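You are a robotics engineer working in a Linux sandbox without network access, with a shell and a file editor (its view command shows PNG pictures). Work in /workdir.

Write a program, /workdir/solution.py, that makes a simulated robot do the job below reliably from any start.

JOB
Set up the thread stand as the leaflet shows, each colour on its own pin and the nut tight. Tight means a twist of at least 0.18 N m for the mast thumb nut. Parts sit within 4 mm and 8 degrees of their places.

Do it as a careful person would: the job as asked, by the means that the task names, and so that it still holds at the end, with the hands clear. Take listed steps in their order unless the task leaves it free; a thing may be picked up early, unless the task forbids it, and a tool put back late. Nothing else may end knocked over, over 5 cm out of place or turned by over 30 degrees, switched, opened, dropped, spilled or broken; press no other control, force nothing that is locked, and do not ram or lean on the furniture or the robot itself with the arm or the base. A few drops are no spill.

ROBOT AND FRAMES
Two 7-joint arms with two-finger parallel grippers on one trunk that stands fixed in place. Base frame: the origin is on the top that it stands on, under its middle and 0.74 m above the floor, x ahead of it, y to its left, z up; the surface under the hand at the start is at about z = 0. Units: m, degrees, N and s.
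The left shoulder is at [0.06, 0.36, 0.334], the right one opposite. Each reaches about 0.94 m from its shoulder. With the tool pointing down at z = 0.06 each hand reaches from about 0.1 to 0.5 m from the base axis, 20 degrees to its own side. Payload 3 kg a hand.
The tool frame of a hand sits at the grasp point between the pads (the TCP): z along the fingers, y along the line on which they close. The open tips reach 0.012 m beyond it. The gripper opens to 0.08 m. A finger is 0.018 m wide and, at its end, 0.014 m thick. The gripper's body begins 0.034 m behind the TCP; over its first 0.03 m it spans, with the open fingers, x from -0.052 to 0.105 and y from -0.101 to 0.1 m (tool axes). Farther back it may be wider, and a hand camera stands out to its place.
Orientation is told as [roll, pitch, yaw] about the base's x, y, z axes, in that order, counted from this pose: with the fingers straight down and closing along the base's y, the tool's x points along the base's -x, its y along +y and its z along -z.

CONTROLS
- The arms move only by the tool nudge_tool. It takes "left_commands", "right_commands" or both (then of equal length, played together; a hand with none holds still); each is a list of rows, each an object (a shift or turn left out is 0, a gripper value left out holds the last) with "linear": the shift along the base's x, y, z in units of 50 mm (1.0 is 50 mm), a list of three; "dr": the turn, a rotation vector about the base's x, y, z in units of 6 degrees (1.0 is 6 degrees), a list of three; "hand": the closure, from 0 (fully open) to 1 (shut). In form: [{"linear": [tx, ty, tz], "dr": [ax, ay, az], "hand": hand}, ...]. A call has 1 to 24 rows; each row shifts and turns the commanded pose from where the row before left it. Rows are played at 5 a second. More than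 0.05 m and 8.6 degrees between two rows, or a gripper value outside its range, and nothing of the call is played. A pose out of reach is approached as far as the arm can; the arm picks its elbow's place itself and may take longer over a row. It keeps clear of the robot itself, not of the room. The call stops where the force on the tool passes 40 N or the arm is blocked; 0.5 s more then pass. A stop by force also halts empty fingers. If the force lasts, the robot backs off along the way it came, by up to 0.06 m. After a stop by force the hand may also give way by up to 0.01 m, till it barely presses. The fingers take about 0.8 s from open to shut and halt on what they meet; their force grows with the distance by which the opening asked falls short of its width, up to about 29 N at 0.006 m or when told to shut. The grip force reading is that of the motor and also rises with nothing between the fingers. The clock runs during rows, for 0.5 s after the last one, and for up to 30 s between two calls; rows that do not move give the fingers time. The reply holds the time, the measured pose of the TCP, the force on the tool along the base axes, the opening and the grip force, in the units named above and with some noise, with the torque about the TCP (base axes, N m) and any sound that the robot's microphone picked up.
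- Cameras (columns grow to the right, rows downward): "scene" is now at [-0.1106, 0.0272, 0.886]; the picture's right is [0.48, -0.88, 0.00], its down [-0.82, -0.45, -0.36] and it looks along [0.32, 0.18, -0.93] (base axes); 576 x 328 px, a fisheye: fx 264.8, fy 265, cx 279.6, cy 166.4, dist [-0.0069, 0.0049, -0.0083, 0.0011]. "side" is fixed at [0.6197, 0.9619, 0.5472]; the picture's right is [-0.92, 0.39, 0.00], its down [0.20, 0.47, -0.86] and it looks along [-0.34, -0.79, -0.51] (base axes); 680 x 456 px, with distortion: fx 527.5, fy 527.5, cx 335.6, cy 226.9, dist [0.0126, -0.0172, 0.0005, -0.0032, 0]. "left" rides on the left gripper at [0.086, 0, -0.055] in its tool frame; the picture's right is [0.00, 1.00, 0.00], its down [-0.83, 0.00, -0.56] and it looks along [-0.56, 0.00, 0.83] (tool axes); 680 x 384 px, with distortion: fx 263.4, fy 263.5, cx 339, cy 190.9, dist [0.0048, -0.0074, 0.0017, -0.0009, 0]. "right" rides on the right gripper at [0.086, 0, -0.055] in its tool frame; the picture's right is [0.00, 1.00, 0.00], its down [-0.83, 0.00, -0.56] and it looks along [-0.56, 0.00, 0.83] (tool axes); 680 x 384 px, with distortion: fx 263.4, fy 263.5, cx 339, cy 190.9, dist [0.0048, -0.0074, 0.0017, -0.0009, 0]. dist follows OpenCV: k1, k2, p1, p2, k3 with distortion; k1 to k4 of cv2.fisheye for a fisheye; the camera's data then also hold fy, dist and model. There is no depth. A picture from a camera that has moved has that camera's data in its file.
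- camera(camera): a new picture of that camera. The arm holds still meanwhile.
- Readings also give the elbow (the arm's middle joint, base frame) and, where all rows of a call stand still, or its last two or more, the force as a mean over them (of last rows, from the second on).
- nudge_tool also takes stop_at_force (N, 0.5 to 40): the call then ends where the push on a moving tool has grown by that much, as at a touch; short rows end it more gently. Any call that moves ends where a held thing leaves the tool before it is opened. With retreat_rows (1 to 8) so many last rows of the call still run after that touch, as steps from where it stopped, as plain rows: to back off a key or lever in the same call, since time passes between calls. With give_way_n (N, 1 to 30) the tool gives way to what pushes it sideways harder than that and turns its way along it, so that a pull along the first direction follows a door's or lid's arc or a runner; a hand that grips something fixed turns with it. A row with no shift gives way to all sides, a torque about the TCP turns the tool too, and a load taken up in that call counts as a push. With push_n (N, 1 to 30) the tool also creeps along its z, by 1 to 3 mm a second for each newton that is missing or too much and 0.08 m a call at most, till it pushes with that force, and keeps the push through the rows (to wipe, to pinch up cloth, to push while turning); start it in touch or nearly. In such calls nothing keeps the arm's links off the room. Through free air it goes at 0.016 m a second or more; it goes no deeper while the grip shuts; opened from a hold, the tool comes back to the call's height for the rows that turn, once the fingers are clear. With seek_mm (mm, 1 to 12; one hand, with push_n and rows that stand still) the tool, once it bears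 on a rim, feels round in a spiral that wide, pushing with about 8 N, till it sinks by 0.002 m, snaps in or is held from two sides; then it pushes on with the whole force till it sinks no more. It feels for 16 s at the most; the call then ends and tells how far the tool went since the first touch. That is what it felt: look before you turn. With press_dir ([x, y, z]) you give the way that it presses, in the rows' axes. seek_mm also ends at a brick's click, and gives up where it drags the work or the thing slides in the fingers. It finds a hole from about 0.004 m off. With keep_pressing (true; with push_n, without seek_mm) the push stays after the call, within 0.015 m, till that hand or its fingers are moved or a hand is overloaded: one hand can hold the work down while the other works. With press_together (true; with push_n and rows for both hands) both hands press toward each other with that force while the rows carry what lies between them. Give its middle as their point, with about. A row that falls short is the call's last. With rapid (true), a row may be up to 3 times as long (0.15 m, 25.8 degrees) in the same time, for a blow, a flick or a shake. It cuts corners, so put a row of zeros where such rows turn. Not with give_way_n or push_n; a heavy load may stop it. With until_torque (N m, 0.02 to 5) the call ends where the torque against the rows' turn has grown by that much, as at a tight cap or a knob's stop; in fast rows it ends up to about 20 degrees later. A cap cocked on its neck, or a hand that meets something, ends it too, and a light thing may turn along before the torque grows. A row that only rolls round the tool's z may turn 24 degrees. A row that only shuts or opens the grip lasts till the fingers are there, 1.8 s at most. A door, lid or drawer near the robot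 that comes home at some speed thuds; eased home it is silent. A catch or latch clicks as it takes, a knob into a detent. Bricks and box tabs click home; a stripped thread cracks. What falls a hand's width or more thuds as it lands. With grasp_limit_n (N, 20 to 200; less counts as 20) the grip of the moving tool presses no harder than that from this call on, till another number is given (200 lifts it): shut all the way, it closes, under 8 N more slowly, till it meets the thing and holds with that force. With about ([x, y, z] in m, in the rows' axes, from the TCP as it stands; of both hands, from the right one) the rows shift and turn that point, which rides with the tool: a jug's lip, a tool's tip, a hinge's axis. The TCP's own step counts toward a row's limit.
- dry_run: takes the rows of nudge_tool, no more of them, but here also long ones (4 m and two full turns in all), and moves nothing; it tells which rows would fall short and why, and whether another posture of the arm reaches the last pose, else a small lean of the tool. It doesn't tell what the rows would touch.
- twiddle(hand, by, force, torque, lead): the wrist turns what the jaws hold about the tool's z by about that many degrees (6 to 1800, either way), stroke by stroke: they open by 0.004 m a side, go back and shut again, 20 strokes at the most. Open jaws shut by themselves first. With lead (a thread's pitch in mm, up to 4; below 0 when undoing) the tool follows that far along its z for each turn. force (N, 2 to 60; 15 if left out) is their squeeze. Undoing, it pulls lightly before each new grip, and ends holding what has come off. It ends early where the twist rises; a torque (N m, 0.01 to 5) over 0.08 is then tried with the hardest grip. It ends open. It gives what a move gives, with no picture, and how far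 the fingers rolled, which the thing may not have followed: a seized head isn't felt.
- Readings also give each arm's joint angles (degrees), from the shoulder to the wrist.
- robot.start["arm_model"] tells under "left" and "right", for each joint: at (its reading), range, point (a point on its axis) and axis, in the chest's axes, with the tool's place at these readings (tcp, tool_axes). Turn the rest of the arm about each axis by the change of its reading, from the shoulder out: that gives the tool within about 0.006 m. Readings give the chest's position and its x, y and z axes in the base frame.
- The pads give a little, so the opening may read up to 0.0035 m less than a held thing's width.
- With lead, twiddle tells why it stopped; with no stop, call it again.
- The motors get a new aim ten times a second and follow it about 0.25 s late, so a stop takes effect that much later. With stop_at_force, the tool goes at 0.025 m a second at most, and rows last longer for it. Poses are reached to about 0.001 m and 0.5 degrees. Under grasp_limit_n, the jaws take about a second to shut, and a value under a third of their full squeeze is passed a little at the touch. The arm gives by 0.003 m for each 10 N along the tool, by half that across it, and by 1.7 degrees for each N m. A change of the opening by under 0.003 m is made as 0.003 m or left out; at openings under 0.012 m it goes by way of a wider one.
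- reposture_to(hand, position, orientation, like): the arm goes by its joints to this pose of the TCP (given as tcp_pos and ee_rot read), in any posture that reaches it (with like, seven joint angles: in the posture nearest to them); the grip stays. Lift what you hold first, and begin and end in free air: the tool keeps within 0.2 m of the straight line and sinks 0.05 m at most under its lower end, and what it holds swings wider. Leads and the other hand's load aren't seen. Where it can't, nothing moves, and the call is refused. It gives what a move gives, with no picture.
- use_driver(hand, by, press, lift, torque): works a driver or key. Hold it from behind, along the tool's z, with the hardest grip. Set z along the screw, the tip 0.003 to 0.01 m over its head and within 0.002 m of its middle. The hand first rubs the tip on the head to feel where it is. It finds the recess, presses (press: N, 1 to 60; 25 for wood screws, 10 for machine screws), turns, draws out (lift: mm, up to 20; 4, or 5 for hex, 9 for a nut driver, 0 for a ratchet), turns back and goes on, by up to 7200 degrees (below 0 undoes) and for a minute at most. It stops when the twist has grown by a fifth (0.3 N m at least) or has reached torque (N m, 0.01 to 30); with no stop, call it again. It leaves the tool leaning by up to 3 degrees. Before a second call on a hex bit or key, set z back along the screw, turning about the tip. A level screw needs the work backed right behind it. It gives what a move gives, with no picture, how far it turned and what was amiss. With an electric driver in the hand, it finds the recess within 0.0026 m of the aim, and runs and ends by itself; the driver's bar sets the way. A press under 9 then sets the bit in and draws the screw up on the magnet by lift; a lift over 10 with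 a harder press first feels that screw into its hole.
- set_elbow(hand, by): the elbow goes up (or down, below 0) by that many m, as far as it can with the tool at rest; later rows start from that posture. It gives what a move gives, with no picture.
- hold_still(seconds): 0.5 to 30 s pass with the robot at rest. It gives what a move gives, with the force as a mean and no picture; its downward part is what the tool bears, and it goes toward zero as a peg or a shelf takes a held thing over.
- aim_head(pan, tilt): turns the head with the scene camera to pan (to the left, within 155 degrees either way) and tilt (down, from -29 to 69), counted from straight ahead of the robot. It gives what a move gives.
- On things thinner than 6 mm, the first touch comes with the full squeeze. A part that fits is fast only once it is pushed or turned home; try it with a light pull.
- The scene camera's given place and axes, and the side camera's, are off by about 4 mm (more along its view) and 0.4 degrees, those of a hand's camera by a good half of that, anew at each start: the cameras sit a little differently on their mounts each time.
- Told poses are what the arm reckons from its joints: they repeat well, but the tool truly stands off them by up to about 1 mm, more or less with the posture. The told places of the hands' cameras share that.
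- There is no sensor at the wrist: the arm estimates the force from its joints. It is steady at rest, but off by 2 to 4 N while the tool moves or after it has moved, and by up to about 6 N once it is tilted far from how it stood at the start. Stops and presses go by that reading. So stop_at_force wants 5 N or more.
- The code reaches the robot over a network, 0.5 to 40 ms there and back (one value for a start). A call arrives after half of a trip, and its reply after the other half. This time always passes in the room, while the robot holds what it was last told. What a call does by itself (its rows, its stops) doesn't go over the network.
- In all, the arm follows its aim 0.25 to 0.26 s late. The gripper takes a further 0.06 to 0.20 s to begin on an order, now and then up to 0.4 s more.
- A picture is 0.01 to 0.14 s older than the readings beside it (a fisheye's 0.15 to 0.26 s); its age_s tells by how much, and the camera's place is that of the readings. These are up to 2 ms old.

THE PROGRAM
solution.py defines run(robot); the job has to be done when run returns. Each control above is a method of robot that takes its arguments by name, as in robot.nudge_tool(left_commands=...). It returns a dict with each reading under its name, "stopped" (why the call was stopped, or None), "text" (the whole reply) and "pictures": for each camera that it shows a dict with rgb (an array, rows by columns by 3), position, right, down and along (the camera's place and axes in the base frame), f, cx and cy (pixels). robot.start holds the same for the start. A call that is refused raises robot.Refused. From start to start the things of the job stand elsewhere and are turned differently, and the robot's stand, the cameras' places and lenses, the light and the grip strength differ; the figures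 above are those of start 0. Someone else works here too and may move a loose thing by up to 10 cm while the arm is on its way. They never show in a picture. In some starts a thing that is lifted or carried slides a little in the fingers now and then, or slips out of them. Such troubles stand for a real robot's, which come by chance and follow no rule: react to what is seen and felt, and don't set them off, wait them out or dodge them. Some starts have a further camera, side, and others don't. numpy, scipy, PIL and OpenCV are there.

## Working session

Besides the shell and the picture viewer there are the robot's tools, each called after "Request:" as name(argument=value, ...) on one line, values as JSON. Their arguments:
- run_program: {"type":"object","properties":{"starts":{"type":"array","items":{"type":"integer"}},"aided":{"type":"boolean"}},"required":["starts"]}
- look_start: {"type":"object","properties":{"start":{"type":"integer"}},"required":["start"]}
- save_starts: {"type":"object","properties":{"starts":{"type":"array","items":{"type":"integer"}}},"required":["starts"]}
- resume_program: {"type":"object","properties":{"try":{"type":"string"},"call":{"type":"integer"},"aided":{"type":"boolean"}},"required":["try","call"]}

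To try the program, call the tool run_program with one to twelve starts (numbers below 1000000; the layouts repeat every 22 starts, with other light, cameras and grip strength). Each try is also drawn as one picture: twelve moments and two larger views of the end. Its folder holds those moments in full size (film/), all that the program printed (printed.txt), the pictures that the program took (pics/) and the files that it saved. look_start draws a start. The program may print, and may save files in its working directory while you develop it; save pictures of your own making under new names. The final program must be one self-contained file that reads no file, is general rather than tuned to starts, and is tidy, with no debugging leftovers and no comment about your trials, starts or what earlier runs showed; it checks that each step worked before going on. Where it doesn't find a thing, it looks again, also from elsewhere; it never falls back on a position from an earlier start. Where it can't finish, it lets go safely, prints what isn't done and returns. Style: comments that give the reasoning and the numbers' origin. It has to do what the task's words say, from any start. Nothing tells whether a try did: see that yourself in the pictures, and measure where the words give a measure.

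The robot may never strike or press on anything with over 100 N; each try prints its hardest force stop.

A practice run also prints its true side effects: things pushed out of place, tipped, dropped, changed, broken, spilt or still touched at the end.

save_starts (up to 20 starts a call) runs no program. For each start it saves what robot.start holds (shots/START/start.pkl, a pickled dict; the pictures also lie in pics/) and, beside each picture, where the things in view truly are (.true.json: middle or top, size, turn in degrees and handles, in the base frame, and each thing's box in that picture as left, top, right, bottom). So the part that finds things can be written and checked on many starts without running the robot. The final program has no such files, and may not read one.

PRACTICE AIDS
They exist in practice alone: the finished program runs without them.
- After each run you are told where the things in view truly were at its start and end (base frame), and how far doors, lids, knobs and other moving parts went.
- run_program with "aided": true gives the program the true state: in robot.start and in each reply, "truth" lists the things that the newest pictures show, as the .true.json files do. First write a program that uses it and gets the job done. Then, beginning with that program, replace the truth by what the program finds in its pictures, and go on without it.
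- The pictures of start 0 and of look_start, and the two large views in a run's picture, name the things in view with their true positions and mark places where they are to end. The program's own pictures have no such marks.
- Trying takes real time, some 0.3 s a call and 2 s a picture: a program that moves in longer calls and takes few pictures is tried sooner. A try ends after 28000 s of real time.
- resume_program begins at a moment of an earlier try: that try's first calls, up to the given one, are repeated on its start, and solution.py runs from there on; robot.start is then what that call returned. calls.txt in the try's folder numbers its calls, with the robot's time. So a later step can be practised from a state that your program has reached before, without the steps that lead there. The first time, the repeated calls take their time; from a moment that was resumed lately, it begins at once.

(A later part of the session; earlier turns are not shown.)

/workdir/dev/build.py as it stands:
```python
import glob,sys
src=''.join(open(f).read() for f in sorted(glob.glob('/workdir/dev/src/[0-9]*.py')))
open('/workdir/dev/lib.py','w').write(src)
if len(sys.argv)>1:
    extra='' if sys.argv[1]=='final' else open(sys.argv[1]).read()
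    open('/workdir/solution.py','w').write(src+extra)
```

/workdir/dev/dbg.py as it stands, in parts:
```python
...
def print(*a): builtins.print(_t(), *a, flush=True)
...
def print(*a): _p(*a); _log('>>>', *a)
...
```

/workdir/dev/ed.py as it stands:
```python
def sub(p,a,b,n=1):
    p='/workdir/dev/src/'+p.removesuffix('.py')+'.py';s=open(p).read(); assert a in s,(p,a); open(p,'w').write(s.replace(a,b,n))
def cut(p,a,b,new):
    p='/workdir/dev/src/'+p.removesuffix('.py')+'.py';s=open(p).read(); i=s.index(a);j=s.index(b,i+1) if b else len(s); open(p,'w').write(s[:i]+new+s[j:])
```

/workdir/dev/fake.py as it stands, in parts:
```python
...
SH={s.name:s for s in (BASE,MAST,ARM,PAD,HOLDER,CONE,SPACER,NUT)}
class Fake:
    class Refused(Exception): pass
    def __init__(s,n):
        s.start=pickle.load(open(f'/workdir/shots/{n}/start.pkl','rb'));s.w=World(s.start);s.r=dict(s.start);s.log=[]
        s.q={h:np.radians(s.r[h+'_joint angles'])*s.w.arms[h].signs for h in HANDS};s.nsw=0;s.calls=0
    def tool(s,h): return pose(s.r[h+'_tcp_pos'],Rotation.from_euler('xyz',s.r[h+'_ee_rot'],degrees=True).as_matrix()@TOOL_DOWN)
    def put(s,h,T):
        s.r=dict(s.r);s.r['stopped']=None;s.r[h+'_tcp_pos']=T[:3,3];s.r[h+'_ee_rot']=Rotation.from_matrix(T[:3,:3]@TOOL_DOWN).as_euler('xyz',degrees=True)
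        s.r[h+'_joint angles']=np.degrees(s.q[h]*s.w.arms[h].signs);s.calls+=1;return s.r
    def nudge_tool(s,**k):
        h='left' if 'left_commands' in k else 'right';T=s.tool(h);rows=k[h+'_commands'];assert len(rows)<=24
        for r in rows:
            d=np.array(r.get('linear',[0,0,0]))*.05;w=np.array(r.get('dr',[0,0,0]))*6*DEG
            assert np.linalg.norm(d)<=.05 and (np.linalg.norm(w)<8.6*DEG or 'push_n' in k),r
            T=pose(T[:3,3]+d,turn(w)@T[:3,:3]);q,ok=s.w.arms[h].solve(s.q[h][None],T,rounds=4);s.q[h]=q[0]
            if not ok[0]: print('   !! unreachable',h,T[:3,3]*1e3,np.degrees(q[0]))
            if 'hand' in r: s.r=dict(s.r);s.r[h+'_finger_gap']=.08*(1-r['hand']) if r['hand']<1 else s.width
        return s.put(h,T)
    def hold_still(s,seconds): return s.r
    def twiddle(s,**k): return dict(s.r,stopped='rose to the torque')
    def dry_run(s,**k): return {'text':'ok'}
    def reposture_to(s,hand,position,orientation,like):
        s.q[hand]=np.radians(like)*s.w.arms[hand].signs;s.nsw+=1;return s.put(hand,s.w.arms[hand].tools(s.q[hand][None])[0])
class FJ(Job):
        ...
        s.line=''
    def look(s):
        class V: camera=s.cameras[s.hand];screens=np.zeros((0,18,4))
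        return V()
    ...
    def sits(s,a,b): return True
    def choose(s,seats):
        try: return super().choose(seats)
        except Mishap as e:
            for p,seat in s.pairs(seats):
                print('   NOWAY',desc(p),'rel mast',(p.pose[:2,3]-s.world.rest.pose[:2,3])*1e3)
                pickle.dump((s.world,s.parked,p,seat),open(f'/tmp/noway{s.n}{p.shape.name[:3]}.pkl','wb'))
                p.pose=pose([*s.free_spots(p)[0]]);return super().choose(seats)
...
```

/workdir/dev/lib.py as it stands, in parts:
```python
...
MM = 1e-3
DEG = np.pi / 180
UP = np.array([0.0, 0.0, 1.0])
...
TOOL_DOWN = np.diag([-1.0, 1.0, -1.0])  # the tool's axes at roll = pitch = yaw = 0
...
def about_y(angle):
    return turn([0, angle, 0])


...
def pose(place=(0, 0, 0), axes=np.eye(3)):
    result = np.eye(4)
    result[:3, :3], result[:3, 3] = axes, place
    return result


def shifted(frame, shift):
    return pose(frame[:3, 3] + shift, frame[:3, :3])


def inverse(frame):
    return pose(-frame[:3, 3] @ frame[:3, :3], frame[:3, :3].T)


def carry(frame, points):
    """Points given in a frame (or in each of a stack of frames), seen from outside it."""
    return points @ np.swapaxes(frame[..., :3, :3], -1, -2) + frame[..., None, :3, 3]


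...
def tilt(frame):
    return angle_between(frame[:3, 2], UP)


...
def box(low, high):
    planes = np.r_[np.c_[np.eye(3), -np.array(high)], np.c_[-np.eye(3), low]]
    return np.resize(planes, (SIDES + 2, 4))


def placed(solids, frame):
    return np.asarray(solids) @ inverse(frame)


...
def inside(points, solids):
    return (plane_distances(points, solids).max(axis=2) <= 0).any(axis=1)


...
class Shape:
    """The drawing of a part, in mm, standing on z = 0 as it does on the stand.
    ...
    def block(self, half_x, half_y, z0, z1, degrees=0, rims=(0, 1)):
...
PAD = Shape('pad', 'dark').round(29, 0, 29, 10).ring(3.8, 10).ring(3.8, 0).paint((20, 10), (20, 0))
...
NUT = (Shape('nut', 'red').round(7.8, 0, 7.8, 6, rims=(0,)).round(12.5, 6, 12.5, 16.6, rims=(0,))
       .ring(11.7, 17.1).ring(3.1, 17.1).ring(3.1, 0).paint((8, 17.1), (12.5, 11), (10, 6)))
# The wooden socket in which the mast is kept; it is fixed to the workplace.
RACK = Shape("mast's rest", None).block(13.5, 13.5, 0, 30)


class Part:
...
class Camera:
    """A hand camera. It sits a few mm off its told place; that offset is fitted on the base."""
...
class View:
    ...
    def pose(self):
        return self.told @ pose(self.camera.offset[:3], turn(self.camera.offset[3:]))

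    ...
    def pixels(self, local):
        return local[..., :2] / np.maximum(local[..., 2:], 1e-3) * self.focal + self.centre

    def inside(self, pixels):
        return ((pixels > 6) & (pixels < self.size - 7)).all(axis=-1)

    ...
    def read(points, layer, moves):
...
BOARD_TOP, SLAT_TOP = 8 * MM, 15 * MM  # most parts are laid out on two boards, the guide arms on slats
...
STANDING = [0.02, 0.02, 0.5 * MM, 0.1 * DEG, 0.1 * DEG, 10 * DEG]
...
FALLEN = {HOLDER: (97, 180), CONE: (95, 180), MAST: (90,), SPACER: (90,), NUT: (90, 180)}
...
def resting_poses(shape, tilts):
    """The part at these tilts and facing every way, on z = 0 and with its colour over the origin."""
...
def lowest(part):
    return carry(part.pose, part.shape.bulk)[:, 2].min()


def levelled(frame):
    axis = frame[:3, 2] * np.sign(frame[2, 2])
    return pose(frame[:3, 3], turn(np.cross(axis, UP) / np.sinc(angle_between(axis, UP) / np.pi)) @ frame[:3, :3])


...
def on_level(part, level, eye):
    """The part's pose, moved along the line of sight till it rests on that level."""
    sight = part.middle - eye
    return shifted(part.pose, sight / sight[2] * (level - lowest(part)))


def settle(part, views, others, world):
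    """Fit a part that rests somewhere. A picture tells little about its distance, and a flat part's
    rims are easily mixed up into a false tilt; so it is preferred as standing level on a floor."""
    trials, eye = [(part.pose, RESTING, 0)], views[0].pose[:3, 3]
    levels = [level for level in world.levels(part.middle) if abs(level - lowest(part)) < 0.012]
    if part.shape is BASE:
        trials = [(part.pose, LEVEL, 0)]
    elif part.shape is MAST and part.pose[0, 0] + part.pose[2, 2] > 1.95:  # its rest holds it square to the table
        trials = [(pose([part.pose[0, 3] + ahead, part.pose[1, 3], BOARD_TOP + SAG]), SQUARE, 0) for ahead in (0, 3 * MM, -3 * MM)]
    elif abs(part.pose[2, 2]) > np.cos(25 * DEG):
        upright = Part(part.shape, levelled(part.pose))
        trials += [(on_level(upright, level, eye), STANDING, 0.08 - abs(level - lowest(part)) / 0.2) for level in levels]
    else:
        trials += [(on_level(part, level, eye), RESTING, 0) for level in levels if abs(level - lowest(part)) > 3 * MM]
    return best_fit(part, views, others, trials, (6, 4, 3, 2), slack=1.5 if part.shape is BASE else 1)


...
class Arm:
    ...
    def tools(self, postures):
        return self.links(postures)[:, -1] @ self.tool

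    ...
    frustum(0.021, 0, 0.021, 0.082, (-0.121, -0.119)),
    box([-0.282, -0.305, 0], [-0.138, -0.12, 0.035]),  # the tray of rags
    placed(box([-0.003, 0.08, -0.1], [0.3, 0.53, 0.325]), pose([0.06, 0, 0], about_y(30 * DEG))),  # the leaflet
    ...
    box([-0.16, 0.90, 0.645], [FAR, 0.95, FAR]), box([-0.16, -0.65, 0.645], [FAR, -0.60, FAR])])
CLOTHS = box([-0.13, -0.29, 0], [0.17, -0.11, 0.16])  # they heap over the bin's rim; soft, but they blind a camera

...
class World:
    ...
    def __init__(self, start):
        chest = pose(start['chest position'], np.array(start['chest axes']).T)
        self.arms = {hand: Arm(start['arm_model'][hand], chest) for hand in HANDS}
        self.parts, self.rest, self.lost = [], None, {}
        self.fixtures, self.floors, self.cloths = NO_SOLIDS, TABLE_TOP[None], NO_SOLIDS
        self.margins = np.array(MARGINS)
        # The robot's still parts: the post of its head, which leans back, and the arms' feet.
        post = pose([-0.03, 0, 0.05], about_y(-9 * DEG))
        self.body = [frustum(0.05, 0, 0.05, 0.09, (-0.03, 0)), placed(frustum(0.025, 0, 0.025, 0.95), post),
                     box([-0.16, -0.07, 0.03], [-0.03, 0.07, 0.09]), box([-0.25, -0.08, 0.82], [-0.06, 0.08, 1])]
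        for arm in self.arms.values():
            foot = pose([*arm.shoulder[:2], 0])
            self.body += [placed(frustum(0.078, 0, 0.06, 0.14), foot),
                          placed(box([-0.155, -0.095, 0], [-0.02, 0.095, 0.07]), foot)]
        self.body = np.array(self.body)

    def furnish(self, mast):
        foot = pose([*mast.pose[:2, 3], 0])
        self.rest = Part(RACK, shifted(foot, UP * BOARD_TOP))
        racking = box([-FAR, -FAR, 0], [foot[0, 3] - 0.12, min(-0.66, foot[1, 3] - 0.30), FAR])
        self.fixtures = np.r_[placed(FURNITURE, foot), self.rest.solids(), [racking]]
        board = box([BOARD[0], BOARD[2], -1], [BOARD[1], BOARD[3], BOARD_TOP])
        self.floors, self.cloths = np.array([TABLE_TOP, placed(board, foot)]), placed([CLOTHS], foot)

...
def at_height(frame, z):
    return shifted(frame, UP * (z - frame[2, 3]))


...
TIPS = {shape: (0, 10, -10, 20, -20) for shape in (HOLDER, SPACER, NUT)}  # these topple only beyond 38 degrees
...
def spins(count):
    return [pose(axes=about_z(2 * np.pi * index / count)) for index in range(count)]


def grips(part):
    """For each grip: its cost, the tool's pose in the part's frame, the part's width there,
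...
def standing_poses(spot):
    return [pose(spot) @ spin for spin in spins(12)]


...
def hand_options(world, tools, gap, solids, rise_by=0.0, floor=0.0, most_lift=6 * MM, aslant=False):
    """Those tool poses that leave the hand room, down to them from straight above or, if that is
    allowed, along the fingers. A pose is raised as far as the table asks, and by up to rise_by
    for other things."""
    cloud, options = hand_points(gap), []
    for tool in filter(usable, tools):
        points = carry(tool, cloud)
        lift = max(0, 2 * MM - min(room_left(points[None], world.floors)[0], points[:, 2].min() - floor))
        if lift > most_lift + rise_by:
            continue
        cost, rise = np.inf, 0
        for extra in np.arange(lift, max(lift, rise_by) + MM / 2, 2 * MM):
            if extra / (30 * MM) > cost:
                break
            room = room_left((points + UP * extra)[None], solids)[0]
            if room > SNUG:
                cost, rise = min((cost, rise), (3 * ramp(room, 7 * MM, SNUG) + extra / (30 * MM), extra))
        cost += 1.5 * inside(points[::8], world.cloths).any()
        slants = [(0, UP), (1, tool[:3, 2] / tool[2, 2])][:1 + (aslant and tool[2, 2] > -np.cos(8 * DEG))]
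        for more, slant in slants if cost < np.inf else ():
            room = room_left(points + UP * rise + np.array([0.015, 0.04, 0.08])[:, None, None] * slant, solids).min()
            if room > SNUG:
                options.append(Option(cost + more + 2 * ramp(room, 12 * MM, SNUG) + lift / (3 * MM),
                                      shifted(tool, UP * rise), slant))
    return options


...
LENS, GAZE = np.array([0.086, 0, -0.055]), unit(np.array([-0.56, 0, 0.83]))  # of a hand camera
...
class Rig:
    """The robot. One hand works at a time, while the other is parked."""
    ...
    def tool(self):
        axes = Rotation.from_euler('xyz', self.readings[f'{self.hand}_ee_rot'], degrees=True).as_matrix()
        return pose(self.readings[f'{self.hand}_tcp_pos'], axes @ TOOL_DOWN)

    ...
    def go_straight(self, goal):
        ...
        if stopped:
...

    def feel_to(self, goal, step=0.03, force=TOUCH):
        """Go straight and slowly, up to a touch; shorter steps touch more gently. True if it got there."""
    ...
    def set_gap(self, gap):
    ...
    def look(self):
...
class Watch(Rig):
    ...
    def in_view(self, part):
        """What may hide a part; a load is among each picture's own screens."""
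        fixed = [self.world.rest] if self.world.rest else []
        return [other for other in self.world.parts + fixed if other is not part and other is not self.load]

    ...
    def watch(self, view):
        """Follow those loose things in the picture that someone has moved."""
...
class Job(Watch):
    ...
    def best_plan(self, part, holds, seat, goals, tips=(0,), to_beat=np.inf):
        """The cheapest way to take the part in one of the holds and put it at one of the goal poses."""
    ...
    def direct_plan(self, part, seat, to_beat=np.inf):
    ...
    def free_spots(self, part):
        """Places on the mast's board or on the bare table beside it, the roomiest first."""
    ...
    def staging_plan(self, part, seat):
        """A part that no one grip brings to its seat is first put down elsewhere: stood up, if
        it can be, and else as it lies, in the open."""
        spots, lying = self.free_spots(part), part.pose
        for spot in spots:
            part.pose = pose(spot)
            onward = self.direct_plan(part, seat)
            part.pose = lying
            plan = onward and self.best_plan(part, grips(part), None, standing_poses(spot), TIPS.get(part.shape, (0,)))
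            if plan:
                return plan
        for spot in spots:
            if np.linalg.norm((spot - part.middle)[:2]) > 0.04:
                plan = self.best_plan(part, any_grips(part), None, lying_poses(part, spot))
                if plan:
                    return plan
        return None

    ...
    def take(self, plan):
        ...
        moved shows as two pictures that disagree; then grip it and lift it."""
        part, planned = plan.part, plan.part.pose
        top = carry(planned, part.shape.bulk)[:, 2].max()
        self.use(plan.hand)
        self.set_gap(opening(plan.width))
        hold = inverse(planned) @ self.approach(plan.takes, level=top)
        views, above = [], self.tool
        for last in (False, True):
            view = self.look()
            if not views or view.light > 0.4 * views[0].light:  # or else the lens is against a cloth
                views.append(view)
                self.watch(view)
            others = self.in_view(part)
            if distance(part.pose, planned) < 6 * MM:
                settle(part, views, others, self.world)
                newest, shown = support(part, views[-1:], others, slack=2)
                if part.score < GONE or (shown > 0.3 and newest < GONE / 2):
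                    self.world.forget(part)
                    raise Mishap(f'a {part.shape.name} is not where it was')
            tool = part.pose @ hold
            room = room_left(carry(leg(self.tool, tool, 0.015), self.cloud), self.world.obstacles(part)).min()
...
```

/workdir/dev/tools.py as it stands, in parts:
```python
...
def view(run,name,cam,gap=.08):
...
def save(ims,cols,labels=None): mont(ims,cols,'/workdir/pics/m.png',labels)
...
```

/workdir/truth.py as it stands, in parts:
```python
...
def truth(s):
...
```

View /workdir/runs/028_start66/film.png

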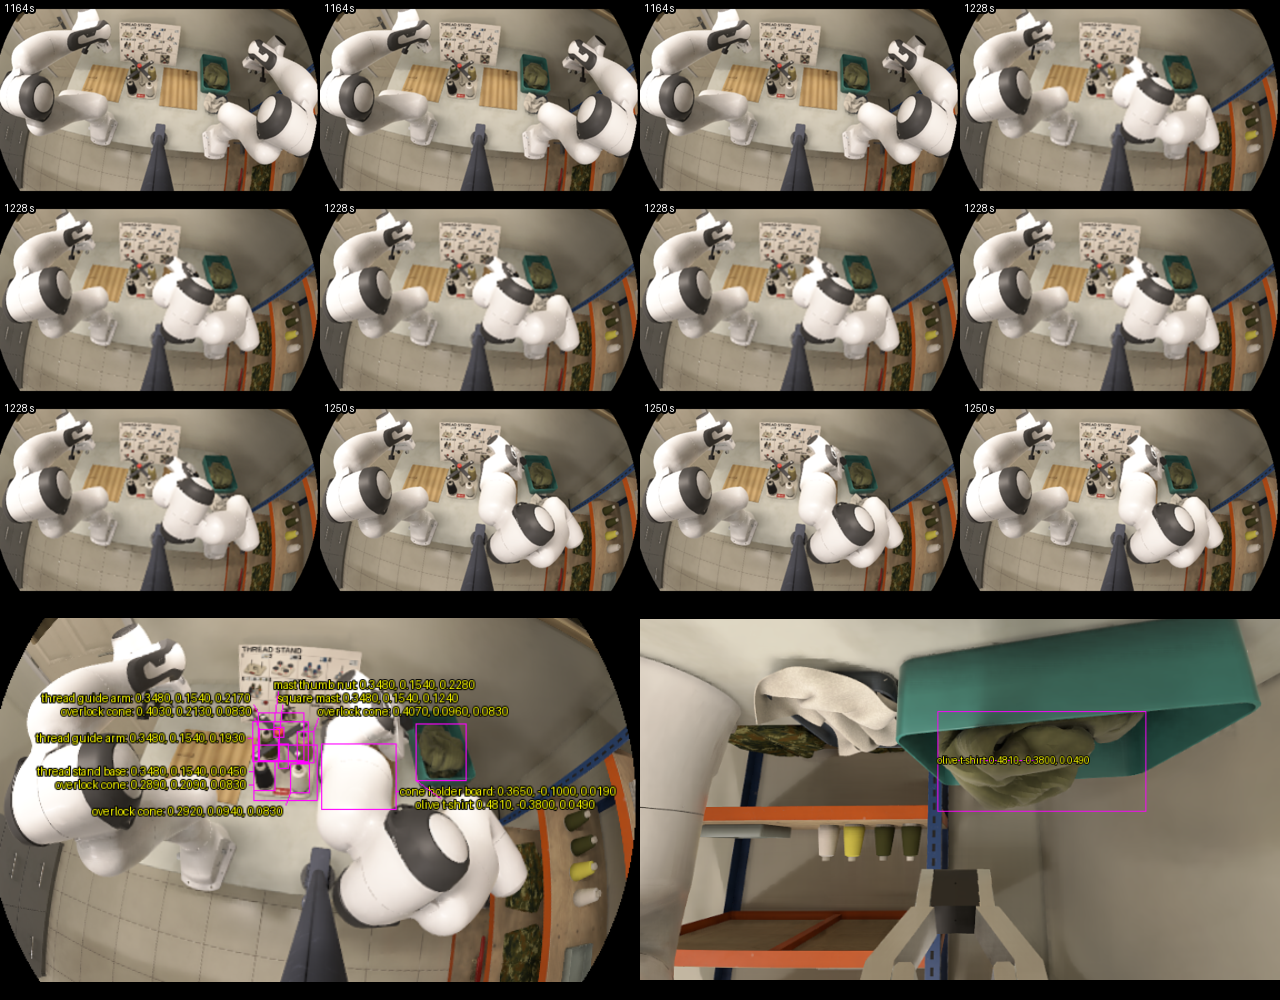

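```bash
cd /workdir/dev; cat > /tmp/a.py <<'EOF'
from tools import *
from truth import truth
ims=[];lab=[]
for s in range(22,44):
    run=glob.glob(f'/workdir/runs/00[67]_start{s}')[0].split('/')[-1]
    m=[t for t in truth(s%22) if 'mast' in t['name']][0]['centre']
    try: v=view(run,'R0',Camera())
    except Exception as e: print(s,e);continue
    X,Y=np.meshgrid(np.arange(.22,-.33,-.002),np.arange(.05,-.39,-.002),indexing='ij')
    pts=np.c_[X.ravel()+m[0],Y.ravel()+m[1],np.full(X.size,.08)]
    uv=v.pixels(carry(inverse(v.pose),pts)).reshape(*X.shape,2).astype(np.float32)
    im=cv2.remap(np.clip(v.image,0,255).astype(np.uint8)[...,::-1].copy(),uv,None,cv2.INTER_LINEAR)
    px=lambda x,y:(int((.05-y)/.002),int((.22-x)/.002))
    cv2.rectangle(im,px(.18,-.099),px(-.141,-.30),(0,0,255),1)
    ims.append(im);lab.append(f'{s%22} {m[1]}')
save(ims,8,lab)
EOF
PYTHONPATH=$PYTHONPATH:. python3 /tmp/a.py
```

```text
(no output)
```

View /workdir/pics/m.png

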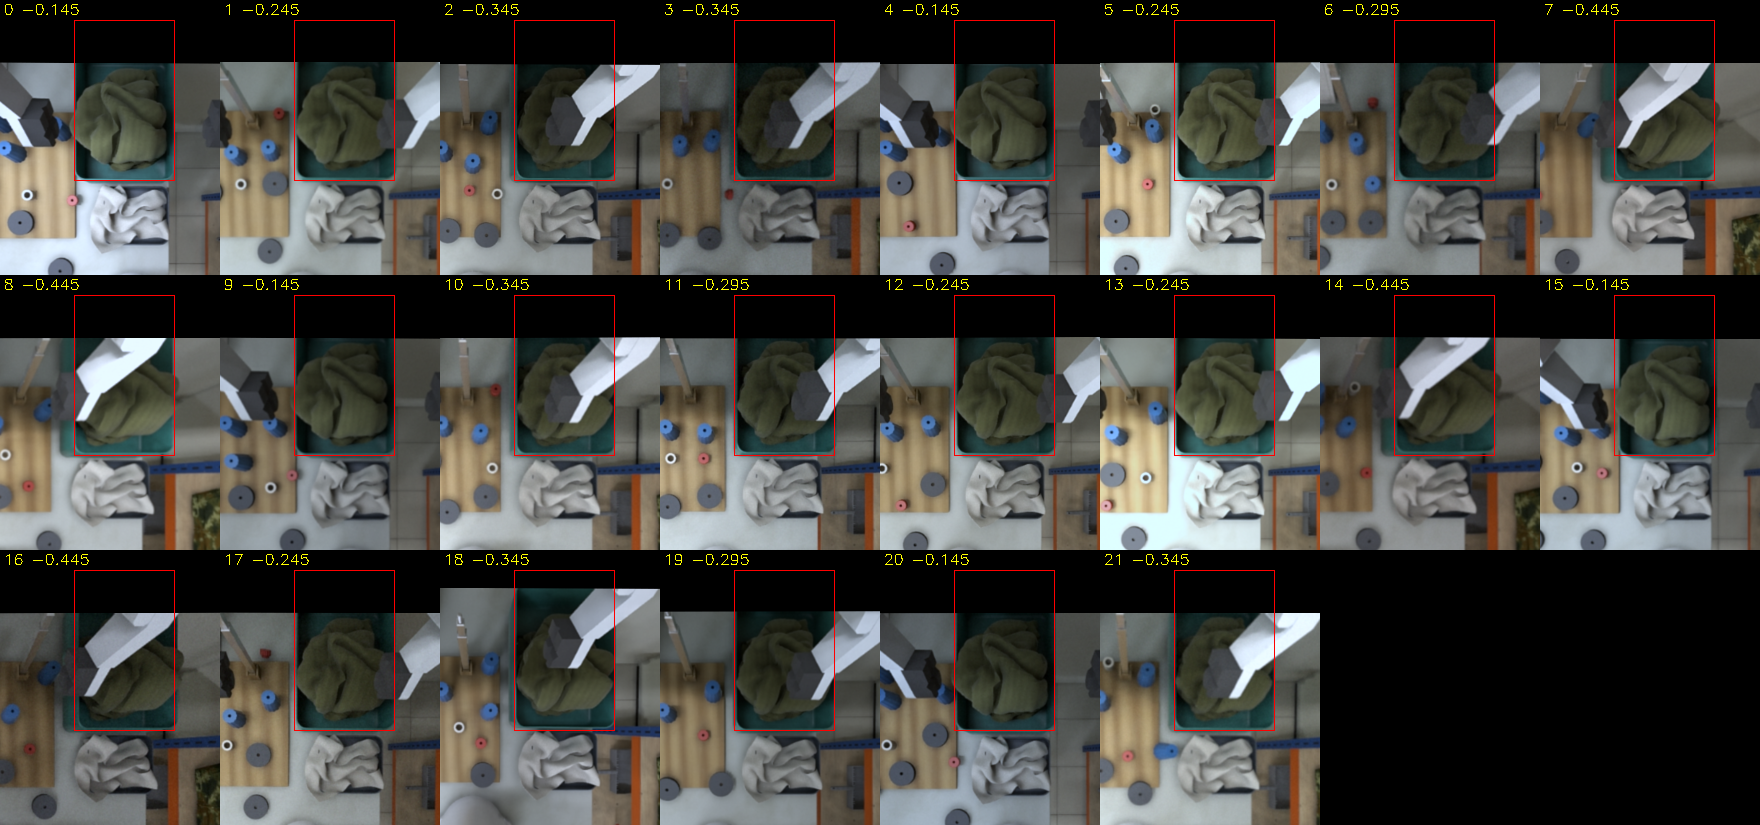

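```bash
cd /workdir/dev; cat > /tmp/x.py <<'EOF'

def run(robot):
    np.set_printoptions(precision=1, suppress=True)
    rig = Rig(robot); rig.hand = 'right'
    M = np.array([0.483, -0.145, 0])
    rig.set_gap(0)
    axes = about_y(15*DEG) @ TOOL_DOWN
    rig.go_straight(pose([.38,-.3,.25], TOOL_DOWN))
    for y in (-165, -150, -140, -130, -120, -110, -100):
        p = M + np.array([-222, y, 36])*MM
        rig.go_straight(pose([p[0], p[1], 0.07], axes))
        ok = rig.feel_to(pose(p, axes), 0.003)
        print(y, ok, (rig.tool[:3,3]-M)*1e3, rig.readings['right_ft_force'])
        rig.go_straight(at_height(rig.tool, 0.07))
EOF
python3 build.py /tmp/x.py
```

```text
(no output)
```

Request:
resume_program(try="024_start66", call=575)

```text
start 66: the program ran to its end; ended at 1211 s after 23 calls; force stops 0; side effects: none; picture: runs/029_start66/film.png
truly, at the start (base frame, m): thread stand base middle [0.348, 0.154, 0.045], turned -89.0 degrees; cone pad middle [0.229, -0.007, 0.013], turned 28.0 degrees; cone holder middle [0.42, -0.01, 0.033], turned -90.0 degrees; overlock cone middle [0.345, 0.332, 0.067], turned -94.0 degrees; cone pad middle [0.253, -0.1, 0.013], turned -90.0 degrees; cone holder middle [0.415, -0.09, 0.033], turned -90.0 degrees; overlock cone middle [0.296, 0.424, 0.067], turned 9.0 degrees; cone pad middle [0.138, -0.19, 0.005], turned -128.0 degrees; cone holder middle [0.466, -0.197, 0.033], turned -143.0 degrees; overlock cone middle [0.252, 0.338, 0.067], turned -94.0 degrees; cone pad middle [0.34, -0.012, 0.013], turned -90.0 degrees; cone holder middle [0.485, -0.06, 0.033], turned -90.0 degrees; overlock cone middle [0.403, 0.424, 0.067], turned -72.0 degrees; square mast middle [0.483, -0.145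, 0.118], turned -90.0 degrees; thread guide arm middle [0.321, 0.522, 0.018], turned -4.0 degrees; thread guide arm middle [0.324, 0.572, 0.018], turned -4.0 degrees
truly, at the end (base frame, m): thread stand base middle [0.348, 0.154, 0.045], turned -89.0 degrees; cone pad middle [0.291, 0.094, 0.019], turned 34.0 degrees; overlock cone middle [0.403, 0.213, 0.083], turned -103.0 degrees; cone pad middle [0.404, 0.213, 0.019], turned -98.0 degrees; overlock cone middle [0.407, 0.096, 0.083], turned -61.0 degrees; cone pad middle [0.408, 0.097, 0.019], turned -64.0 degrees; overlock cone middle [0.289, 0.209, 0.083], turned 47.0 degrees; cone pad middle [0.288, 0.21, 0.019], turned -68.0 degrees; overlock cone middle [0.292, 0.094, 0.083], turned 129.0 degrees; square mast middle [0.348, 0.154, 0.124], turned -43.0 degrees; thread guide arm middle [0.348, 0.154, 0.217], turned -133.0 degrees; thread guide arm middle [0.348, 0.154, 0.193], turned -43.0 degrees; arm spacer middle [0.348, 0.154, 0.205], turned -95.0 degrees; mast thumb nut middle [0.348, 0.154, 0.228], turned 89.0 degrees; pressing cloth middle [0.271, -0.358, 0.021], its own corners [[0.221, -0.441, 0.01], [0.325, -0.434, 0.008], [0.333, -0.283, 0.026], [0.234, -0.298, 0.048]], 35% lying open; cloth dish middle [0.27, -0.37, 0.013], turned -90.0 degrees
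-165 False [-222.2 -165.5   40.2] [-0.3, -0.4, 1.4]
-150 False [-221.7 -149.8   40.4] [0.9, -0.5, 1.5]
-140 False [-221.7 -140.5   40.2] [0.4, 0.1, 1.3]
-130 True [-221.7 -129.4   36.3] [0.5, -0.8, -0.2]
-120 True [-222.1 -119.5   35.8] [1.0, 0.1, -0.6]
-110 True [-221.9 -110.5   36.6] [1.0, -1.0, 0.9]
-100 True [-221.2  -99.4   35.8] [1.2, -0.4, -0.2]
```

```bash
cd /workdir/dev; python3 - <<'EOF'
from ed import *
sub('6_room', "    box([-0.282, -0.305, 0], [-0.138, -0.12, 0.035]),  # the tray of rags", "    box([-0.284, -0.305, 0], [-0.14, -0.147, 0.029]),  # the dish with the pressing cloth")
sub('6_room', "CLOTHS = box([-0.13, -0.29, 0], [0.17, -0.11, 0.16])  # they heap over the bin's rim; soft, but they blind a camera",
 "# The cloths heap over the rims of bin and dish. They are soft, but they blind a camera.\nCLOTHS = np.array([box([-0.13, -0.29, 0], [0.17, -0.11, 0.16]), box([-0.275, -0.29, 0], [-0.15, -0.122, 0.05])])")
sub('6_room', "placed([CLOTHS], foot)", "placed(CLOTHS, foot)")
sub('6_room', "        self.rest = Part(RACK, shifted(foot, UP * BOARD_TOP))\n", "        self.rest = Part(RACK, shifted(foot, UP * BOARD_TOP))\n        self.screens = [self.rest, Part(BIN, shifted(foot, [0.02, -0.2, 0]))]\n")
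sub('6_room', "self.parts, self.rest, self.lost = [], None, {}", "self.parts, self.rest, self.screens, self.lost = [], None, [], {}")
sub('2_shapes', '''RACK = Shape("mast's rest", None).block(13.5, 13.5, 0, 30)
''', '''RACK = Shape("mast's rest", None).block(13.5, 13.5, 0, 30)
BIN = Shape('bin', None).block(155, 99, 0, 80)
''')
sub('9a_watch', '''        fixed = [self.world.rest] if self.world.rest else []
        return [other for other in self.world.parts + fixed if''', '''        return [other for other in self.world.parts + self.world.screens if''')
sub('7_grips', "cost += 1.5 * inside(points[::8], world.cloths).any()", "cost += 2.5 * inside(points[::8], world.cloths).any()")
sub('9b_job', '''            view = self.look()
            if not views or view.light > 0.4 * views[0].light:  # or else the lens is against a cloth
                views.append(view)
                self.watch(view)
''', '''            if not views or not inside(carry(self.tool, LENS[None]), self.world.cloths)[0]:
                views.append(self.look())
                self.watch(views[-1])
''')
sub('4_search', '''        upright = Part(part.shape, levelled(part.pose))
        trials += [(on_level(upright, level, eye), STANDING, 0.08 - abs(level - lowest(part)) / 0.2) for level in levels]
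''', '''        favour = max(0.08, 2.4 * MM / part.shape.radius)  # the smaller it is, the less its tilt shows
        ends = [levelled(part.pose)]
        if part.shape is NUT:  # from straight above, it looks much the same on its head
            ends.append(ends[0] @ pose(UP * NUT.height, about_y(np.pi)))
        trials += [(on_level(Part(part.shape, end), level, eye), STANDING,
                    favour + 0.08 * min(0, end[2, 2]) - abs(level - lowest(part)) / 0.2) for end in ends for level in levels]
''')
sub('9b_job', '''        """A part that no one grip brings to its seat is first put down elsewhere: stood up, if
        it can be, and else as it lies, in the open."""
        spots, lying = self.free_spots(part), part.pose
        for spot in spots:
            part.pose = pose(spot)
            onward = self.direct_plan(part, seat)
            part.pose = lying
            plan = onward and self.best_plan(part, grips(part), None, standing_poses(spot), TIPS.get(part.shape, (0,)))
            if plan:
                return plan
''', '''        """A part that no one grip brings to its seat is first put down elsewhere: stood up, or from
        its head onto its side, if it can be, and else as it lies, in the open."""
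        spots, lying = self.free_spots(part), part.pose
        for spot in spots:
            if tilt(lying) > 150 * DEG and part.shape in FALLEN:
                sides = [shifted(side, spot) for side in resting_poses(part.shape, FALLEN[part.shape][:1])]
                plan = self.best_plan(part, grips(part), None, [side @ spin for side in sides[::2] for spin in spins(2)])
            else:
                part.pose = pose(spot)
                onward = self.direct_plan(part, seat)
                part.pose = lying
                plan = onward and self.best_plan(part, grips(part), None, standing_poses(spot), TIPS.get(part.shape, (0,)))
            if plan:
                return plan
''')
EOF
python3 build.py; python3 lint.py lib.py; ls /tmp/lay*.pkl | wc -l; export OMP_NUM_THREADS=1; sed -i 's/def look(s):/def look(s):/; s/^lib.settle=.*/lib.settle=lambda *a,**k:(1,1);lib.support=lambda *a,**k:(1,1)/' fake.py; (timeout 560 python3 fake.py 3 6 7 8 14 > /tmp/f1.txt 2>&1 &); timeout 560 python3 fake.py 16 17 18 21 12 > /tmp/f2.txt 2>&1; sleep 20; cut -c1-330 /tmp/f1.txt /tmp/f2.txt
```

```text
unused: ['heading']
attrs never set: set() | methods never called: []
22
   NOWAY nut [ 318.3 -434.2   12.8] tilt 89.6 yaw -93.2 rel mast [-164.7  -89.2]
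Traceback (most recent call last):
  File "/workdir/dev/fake.py", line 65, in <module>
    try: j.do();j.park()
         ~~~~^^
  File "/workdir/dev/lib.py", line 2001, in do
    self.do_step(seats)
    ~~~~~~~~~~~~^^^^^^^
  File "/workdir/dev/lib.py", line 1990, in do_step
    self.deliver(plan)
    ~~~~~~~~~~~~^^^^^^
  File "/workdir/dev/lib.py", line 1971, in deliver
    return self.put_on(plan.seat, plan.width) if plan.seat else self.put_down(plan.goals, plan.tips)
           ~~~~~~~~~~~^^^^^^^^^^^^^^^^^^^^^^^
  File "/workdir/dev/lib.py", line 1910, in put_on
    self.bring(seat, width)
    ~~~~~~~~~~^^^^^^^^^^^^^
  File "/workdir/dev/lib.py", line 1901, in bring
    if self.thread(seat, end, miss):
       ~~~~~~~~~~~^^^^^^^^^^^^^^^^^
  File "/workdir/dev/lib.py", line 1873, in thread
    return self.start_thread(seat)
           ~~~~~~~~~~~~~~~~~^^^^^^
  File "/workdir/dev/lib.py", line 1888, in start_thread
    self.nudge([{'dr': [0, 0, 2]}] * rows)
    ~~~~~~~~~~^^^^^^^^^^^^^^^^^^^^^^^^^^^^
  File "/workdir/dev/lib.py", line 1322, in nudge
    return self.act('nudge_tool', **{f'{self.hand}_commands': rows}, **options)
           ~~~~~~~~^^^^^^^^^^^^^^^^^^^^^^^^^^^^^^^^^^^^^^^^^^^^^^^^^^^^^^^^^^^^
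  File "/workdir/dev/lib.py", line 1326, in act
    stopped = self.call(control, **arguments)
  File "/workdir/dev/lib.py", line 1312, in call
    self.readings = getattr(self.robot, control)(**arguments)
                    ~~~~~~~~~~~~~~~~~~~~~~~~~~~~^^^^^^^^^^^^^
  File "/workdir/dev/fake.py", line 19, in nudge_tool
    assert np.linalg.norm(d)<=.05 and (np.linalg.norm(w)<8.6*DEG or 'push_n' in k),r
           ^^^^^^^^^^^^^^^^^^^^^^^^^^^^^^^^^^^^^^^^^^^^^^^^^^^^^^^^^^^^^^^^^^^^^^^
AssertionError: {'dr': [0, 0, 2]}
   !! unreachable right [ 298.  -209.4  119.6] [ 32.3 -13.8   0.9 171.   -5.   32.4 -12.4]
   !! unreachable right [ 298.  -209.4  119.6] [ 32.3 -13.8   0.9 171.   -5.   32.4 -12.4]
   !! unreachable right [ 298.  -209.4  119.6] [ 32.3 -13.8   0.9 171.   -5.   32.4 -12.4]
   !! unreachable right [ 298.  -209.4  115.6] [ 32.2 -12.8   1.  171.   -5.2  31.5 -12.3]
   !! unreachable right [ 298.  -209.4  111.6] [ 32.1 -11.8   1.  171.   -5.3  30.5 -12.1]
   !! unreachable right [ 298.  -209.4  111.6] [ 31.2 -11.8   2.  171.   -4.9  30.4 -12.4]
   !! unreachable right [ 298.  -209.4  111.6] [ 31.2 -11.8   2.  171.   -4.9  30.4 -12.4]
   !! unreachable right [ 298.  -209.4  111.6] [ 31.2 -11.8   2.  171.   -4.9  30.4 -12.4]
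   !! unreachable right [ 314.2 -384.9   84.3] [ -3.9  -5.9  -5.8 171.   26.   32.   20.9]
   !! unreachable right [ 313.4 -383.7   80.5] [ -0.5  -5.1  -8.7 171.1  26.6  31.   20.5]
  FAIL the tries are used up
16  padR5.3/10 padR6.8/32 padR7.5/32 padR7.9/32 holR2.5 holR3.4/10 holR2.3 holR8.2/10 masR3.9 conL4.2 conL3.9 conL4.5 conL4.6 guiL4.4/10 spaR5.3/20 guiL6.9/10 nut*R7.2/20 nut*R7.8/20 nut*R7.6/32 nut*R7.8/20 nut*R8.1/32 nut*R7.8/32 nut*R8.0/32 nut*R7.8/32 nut*R7.5/20 nut*R7.7/32 | swings 186 calls 533 172s
Traceback (most recent call last):
  File "/workdir/dev/fake.py", line 65, in <module>
    try: j.do();j.park()
         ~~~~^^
  File "/workdir/dev/lib.py", line 2001, in do
    self.do_step(seats)
    ~~~~~~~~~~~~^^^^^^^
  File "/workdir/dev/lib.py", line 1990, in do_step
    self.deliver(plan)
    ~~~~~~~~~~~~^^^^^^
  File "/workdir/dev/lib.py", line 1971, in deliver
    return self.put_on(plan.seat, plan.width) if plan.seat else self.put_down(plan.goals, plan.tips)
           ~~~~~~~~~~~^^^^^^^^^^^^^^^^^^^^^^^
  File "/workdir/dev/lib.py", line 1910, in put_on
    self.bring(seat, width)
    ~~~~~~~~~~^^^^^^^^^^^^^
  File "/workdir/dev/lib.py", line 1901, in bring
    if self.thread(seat, end, miss):
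       ~~~~~~~~~~~^^^^^^^^^^^^^^^^^
  File "/workdir/dev/lib.py", line 1873, in thread
    return self.start_thread(seat)
           ~~~~~~~~~~~~~~~~~^^^^^^
  File "/workdir/dev/lib.py", line 1888, in start_thread
    self.nudge([{'dr': [0, 0, 2]}] * rows)
    ~~~~~~~~~~^^^^^^^^^^^^^^^^^^^^^^^^^^^^
  File "/workdir/dev/lib.py", line 1322, in nudge
    return self.act('nudge_tool', **{f'{self.hand}_commands': rows}, **options)
           ~~~~~~~~^^^^^^^^^^^^^^^^^^^^^^^^^^^^^^^^^^^^^^^^^^^^^^^^^^^^^^^^^^^^
  File "/workdir/dev/lib.py", line 1326, in act
    stopped = self.call(control, **arguments)
  File "/workdir/dev/lib.py", line 1312, in call
    self.readings = getattr(self.robot, control)(**arguments)
                    ~~~~~~~~~~~~~~~~~~~~~~~~~~~~^^^^^^^^^^^^^
  File "/workdir/dev/fake.py", line 19, in nudge_tool
    assert np.linalg.norm(d)<=.05 and (np.linalg.norm(w)<8.6*DEG or 'push_n' in k),r
           ^^^^^^^^^^^^^^^^^^^^^^^^^^^^^^^^^^^^^^^^^^^^^^^^^^^^^^^^^^^^^^^^^^^^^^^
AssertionError: {'dr': [0, 0, 2]}
```

```bash
cd /workdir/dev; python3 - <<'EOF'
s=open('fake.py').read()
s=s.replace("        return s.put(h,T)\n    def hold_still","        if 'push_n' in k: T=shifted(T,-UP*.004)\n        return s.put(h,T)\n    def hold_still")
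s=s.replace("    def choose(s,seats):\n","    def choose(s,seats):\n        if seats[0].shape in (NUT,PAD) and not hasattr(s,'d'+seats[0].shape.name): setattr(s,'d'+seats[0].shape.name,1);dump(s,f'/tmp/st{s.n}{seats[0].shape.name}.pkl')\n")
s=s.replace("class Fake:","""class _P(pickle.Pickler):
    def persistent_id(s,o): return o.name if isinstance(o,Shape) and o.name in SH else None
class _U(pickle.Unpickler):
    def persistent_load(s,i): return SH[i]
    def find_class(s,m,n): return super().find_class('fake' if m=='__main__' else m,n)
def dump(o,f): _P(open(f,'wb')).dump(o)
def load(f): return _U(open(f,'rb')).load()
class Fake:""")
s=s.replace("            if not ok[0]: print(","            if not ok[0] and np.linalg.norm(s.w.arms[h].tools(q)[0][:3,3]-T[:3,3])>.002: print(")
open('fake.py','w').write(s)
EOF
export OMP_NUM_THREADS=1; (timeout 400 python3 fake.py 3 6 > /tmp/f1.txt 2>&1 &); timeout 400 python3 fake.py 16 > /tmp/f2.txt 2>&1; sleep 5; cut -c1-330 /tmp/f1.txt /tmp/f2.txt | tail -20; ls /tmp/st*.pkl
```

```text
   NOWAY nut [ 318.3 -434.2   12.8] tilt 89.6 yaw -93.2 rel mast [-164.7  -89.2]
3  padR3.8 padL4.7 padL8.0/20 padR9.9/45 holR1.8 holR2.5 holR3.5/10 holR6.7/10 masR3.5 conL4.2 conL4.6 conR6.0 conR6.3 guiL5.6/20 spaR4.2/10 guiL7.6/20 nutR3.2 | swings 147 calls 416 92s
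  FAIL the tries are used up
16  padR5.3/10 padR6.8/32 padR7.5/32 padR7.9/32 holR2.5 holR3.4/10 holR2.3 holR8.2/10 masR3.9 conL4.2 conL3.9 conL4.5 conL4.6 guiL4.4/10 spaR5.3/20 guiL6.9/10 nut*R7.2/20 nut*R7.8/20 nut*R7.6/32 nut*R7.8/20 nut*R8.1/32 nut*R7.8/32 nut*R8.0/32 nut*R7.8/32 nut*R7.5/20 nut*R7.7/32 | swings 182 calls 529 177s
/tmp/st16nut.pkl
/tmp/st16pad.pkl
/tmp/st3nut.pkl
/tmp/st3pad.pkl
/tmp/st6nut.pkl
/tmp/st6pad.pkl
```

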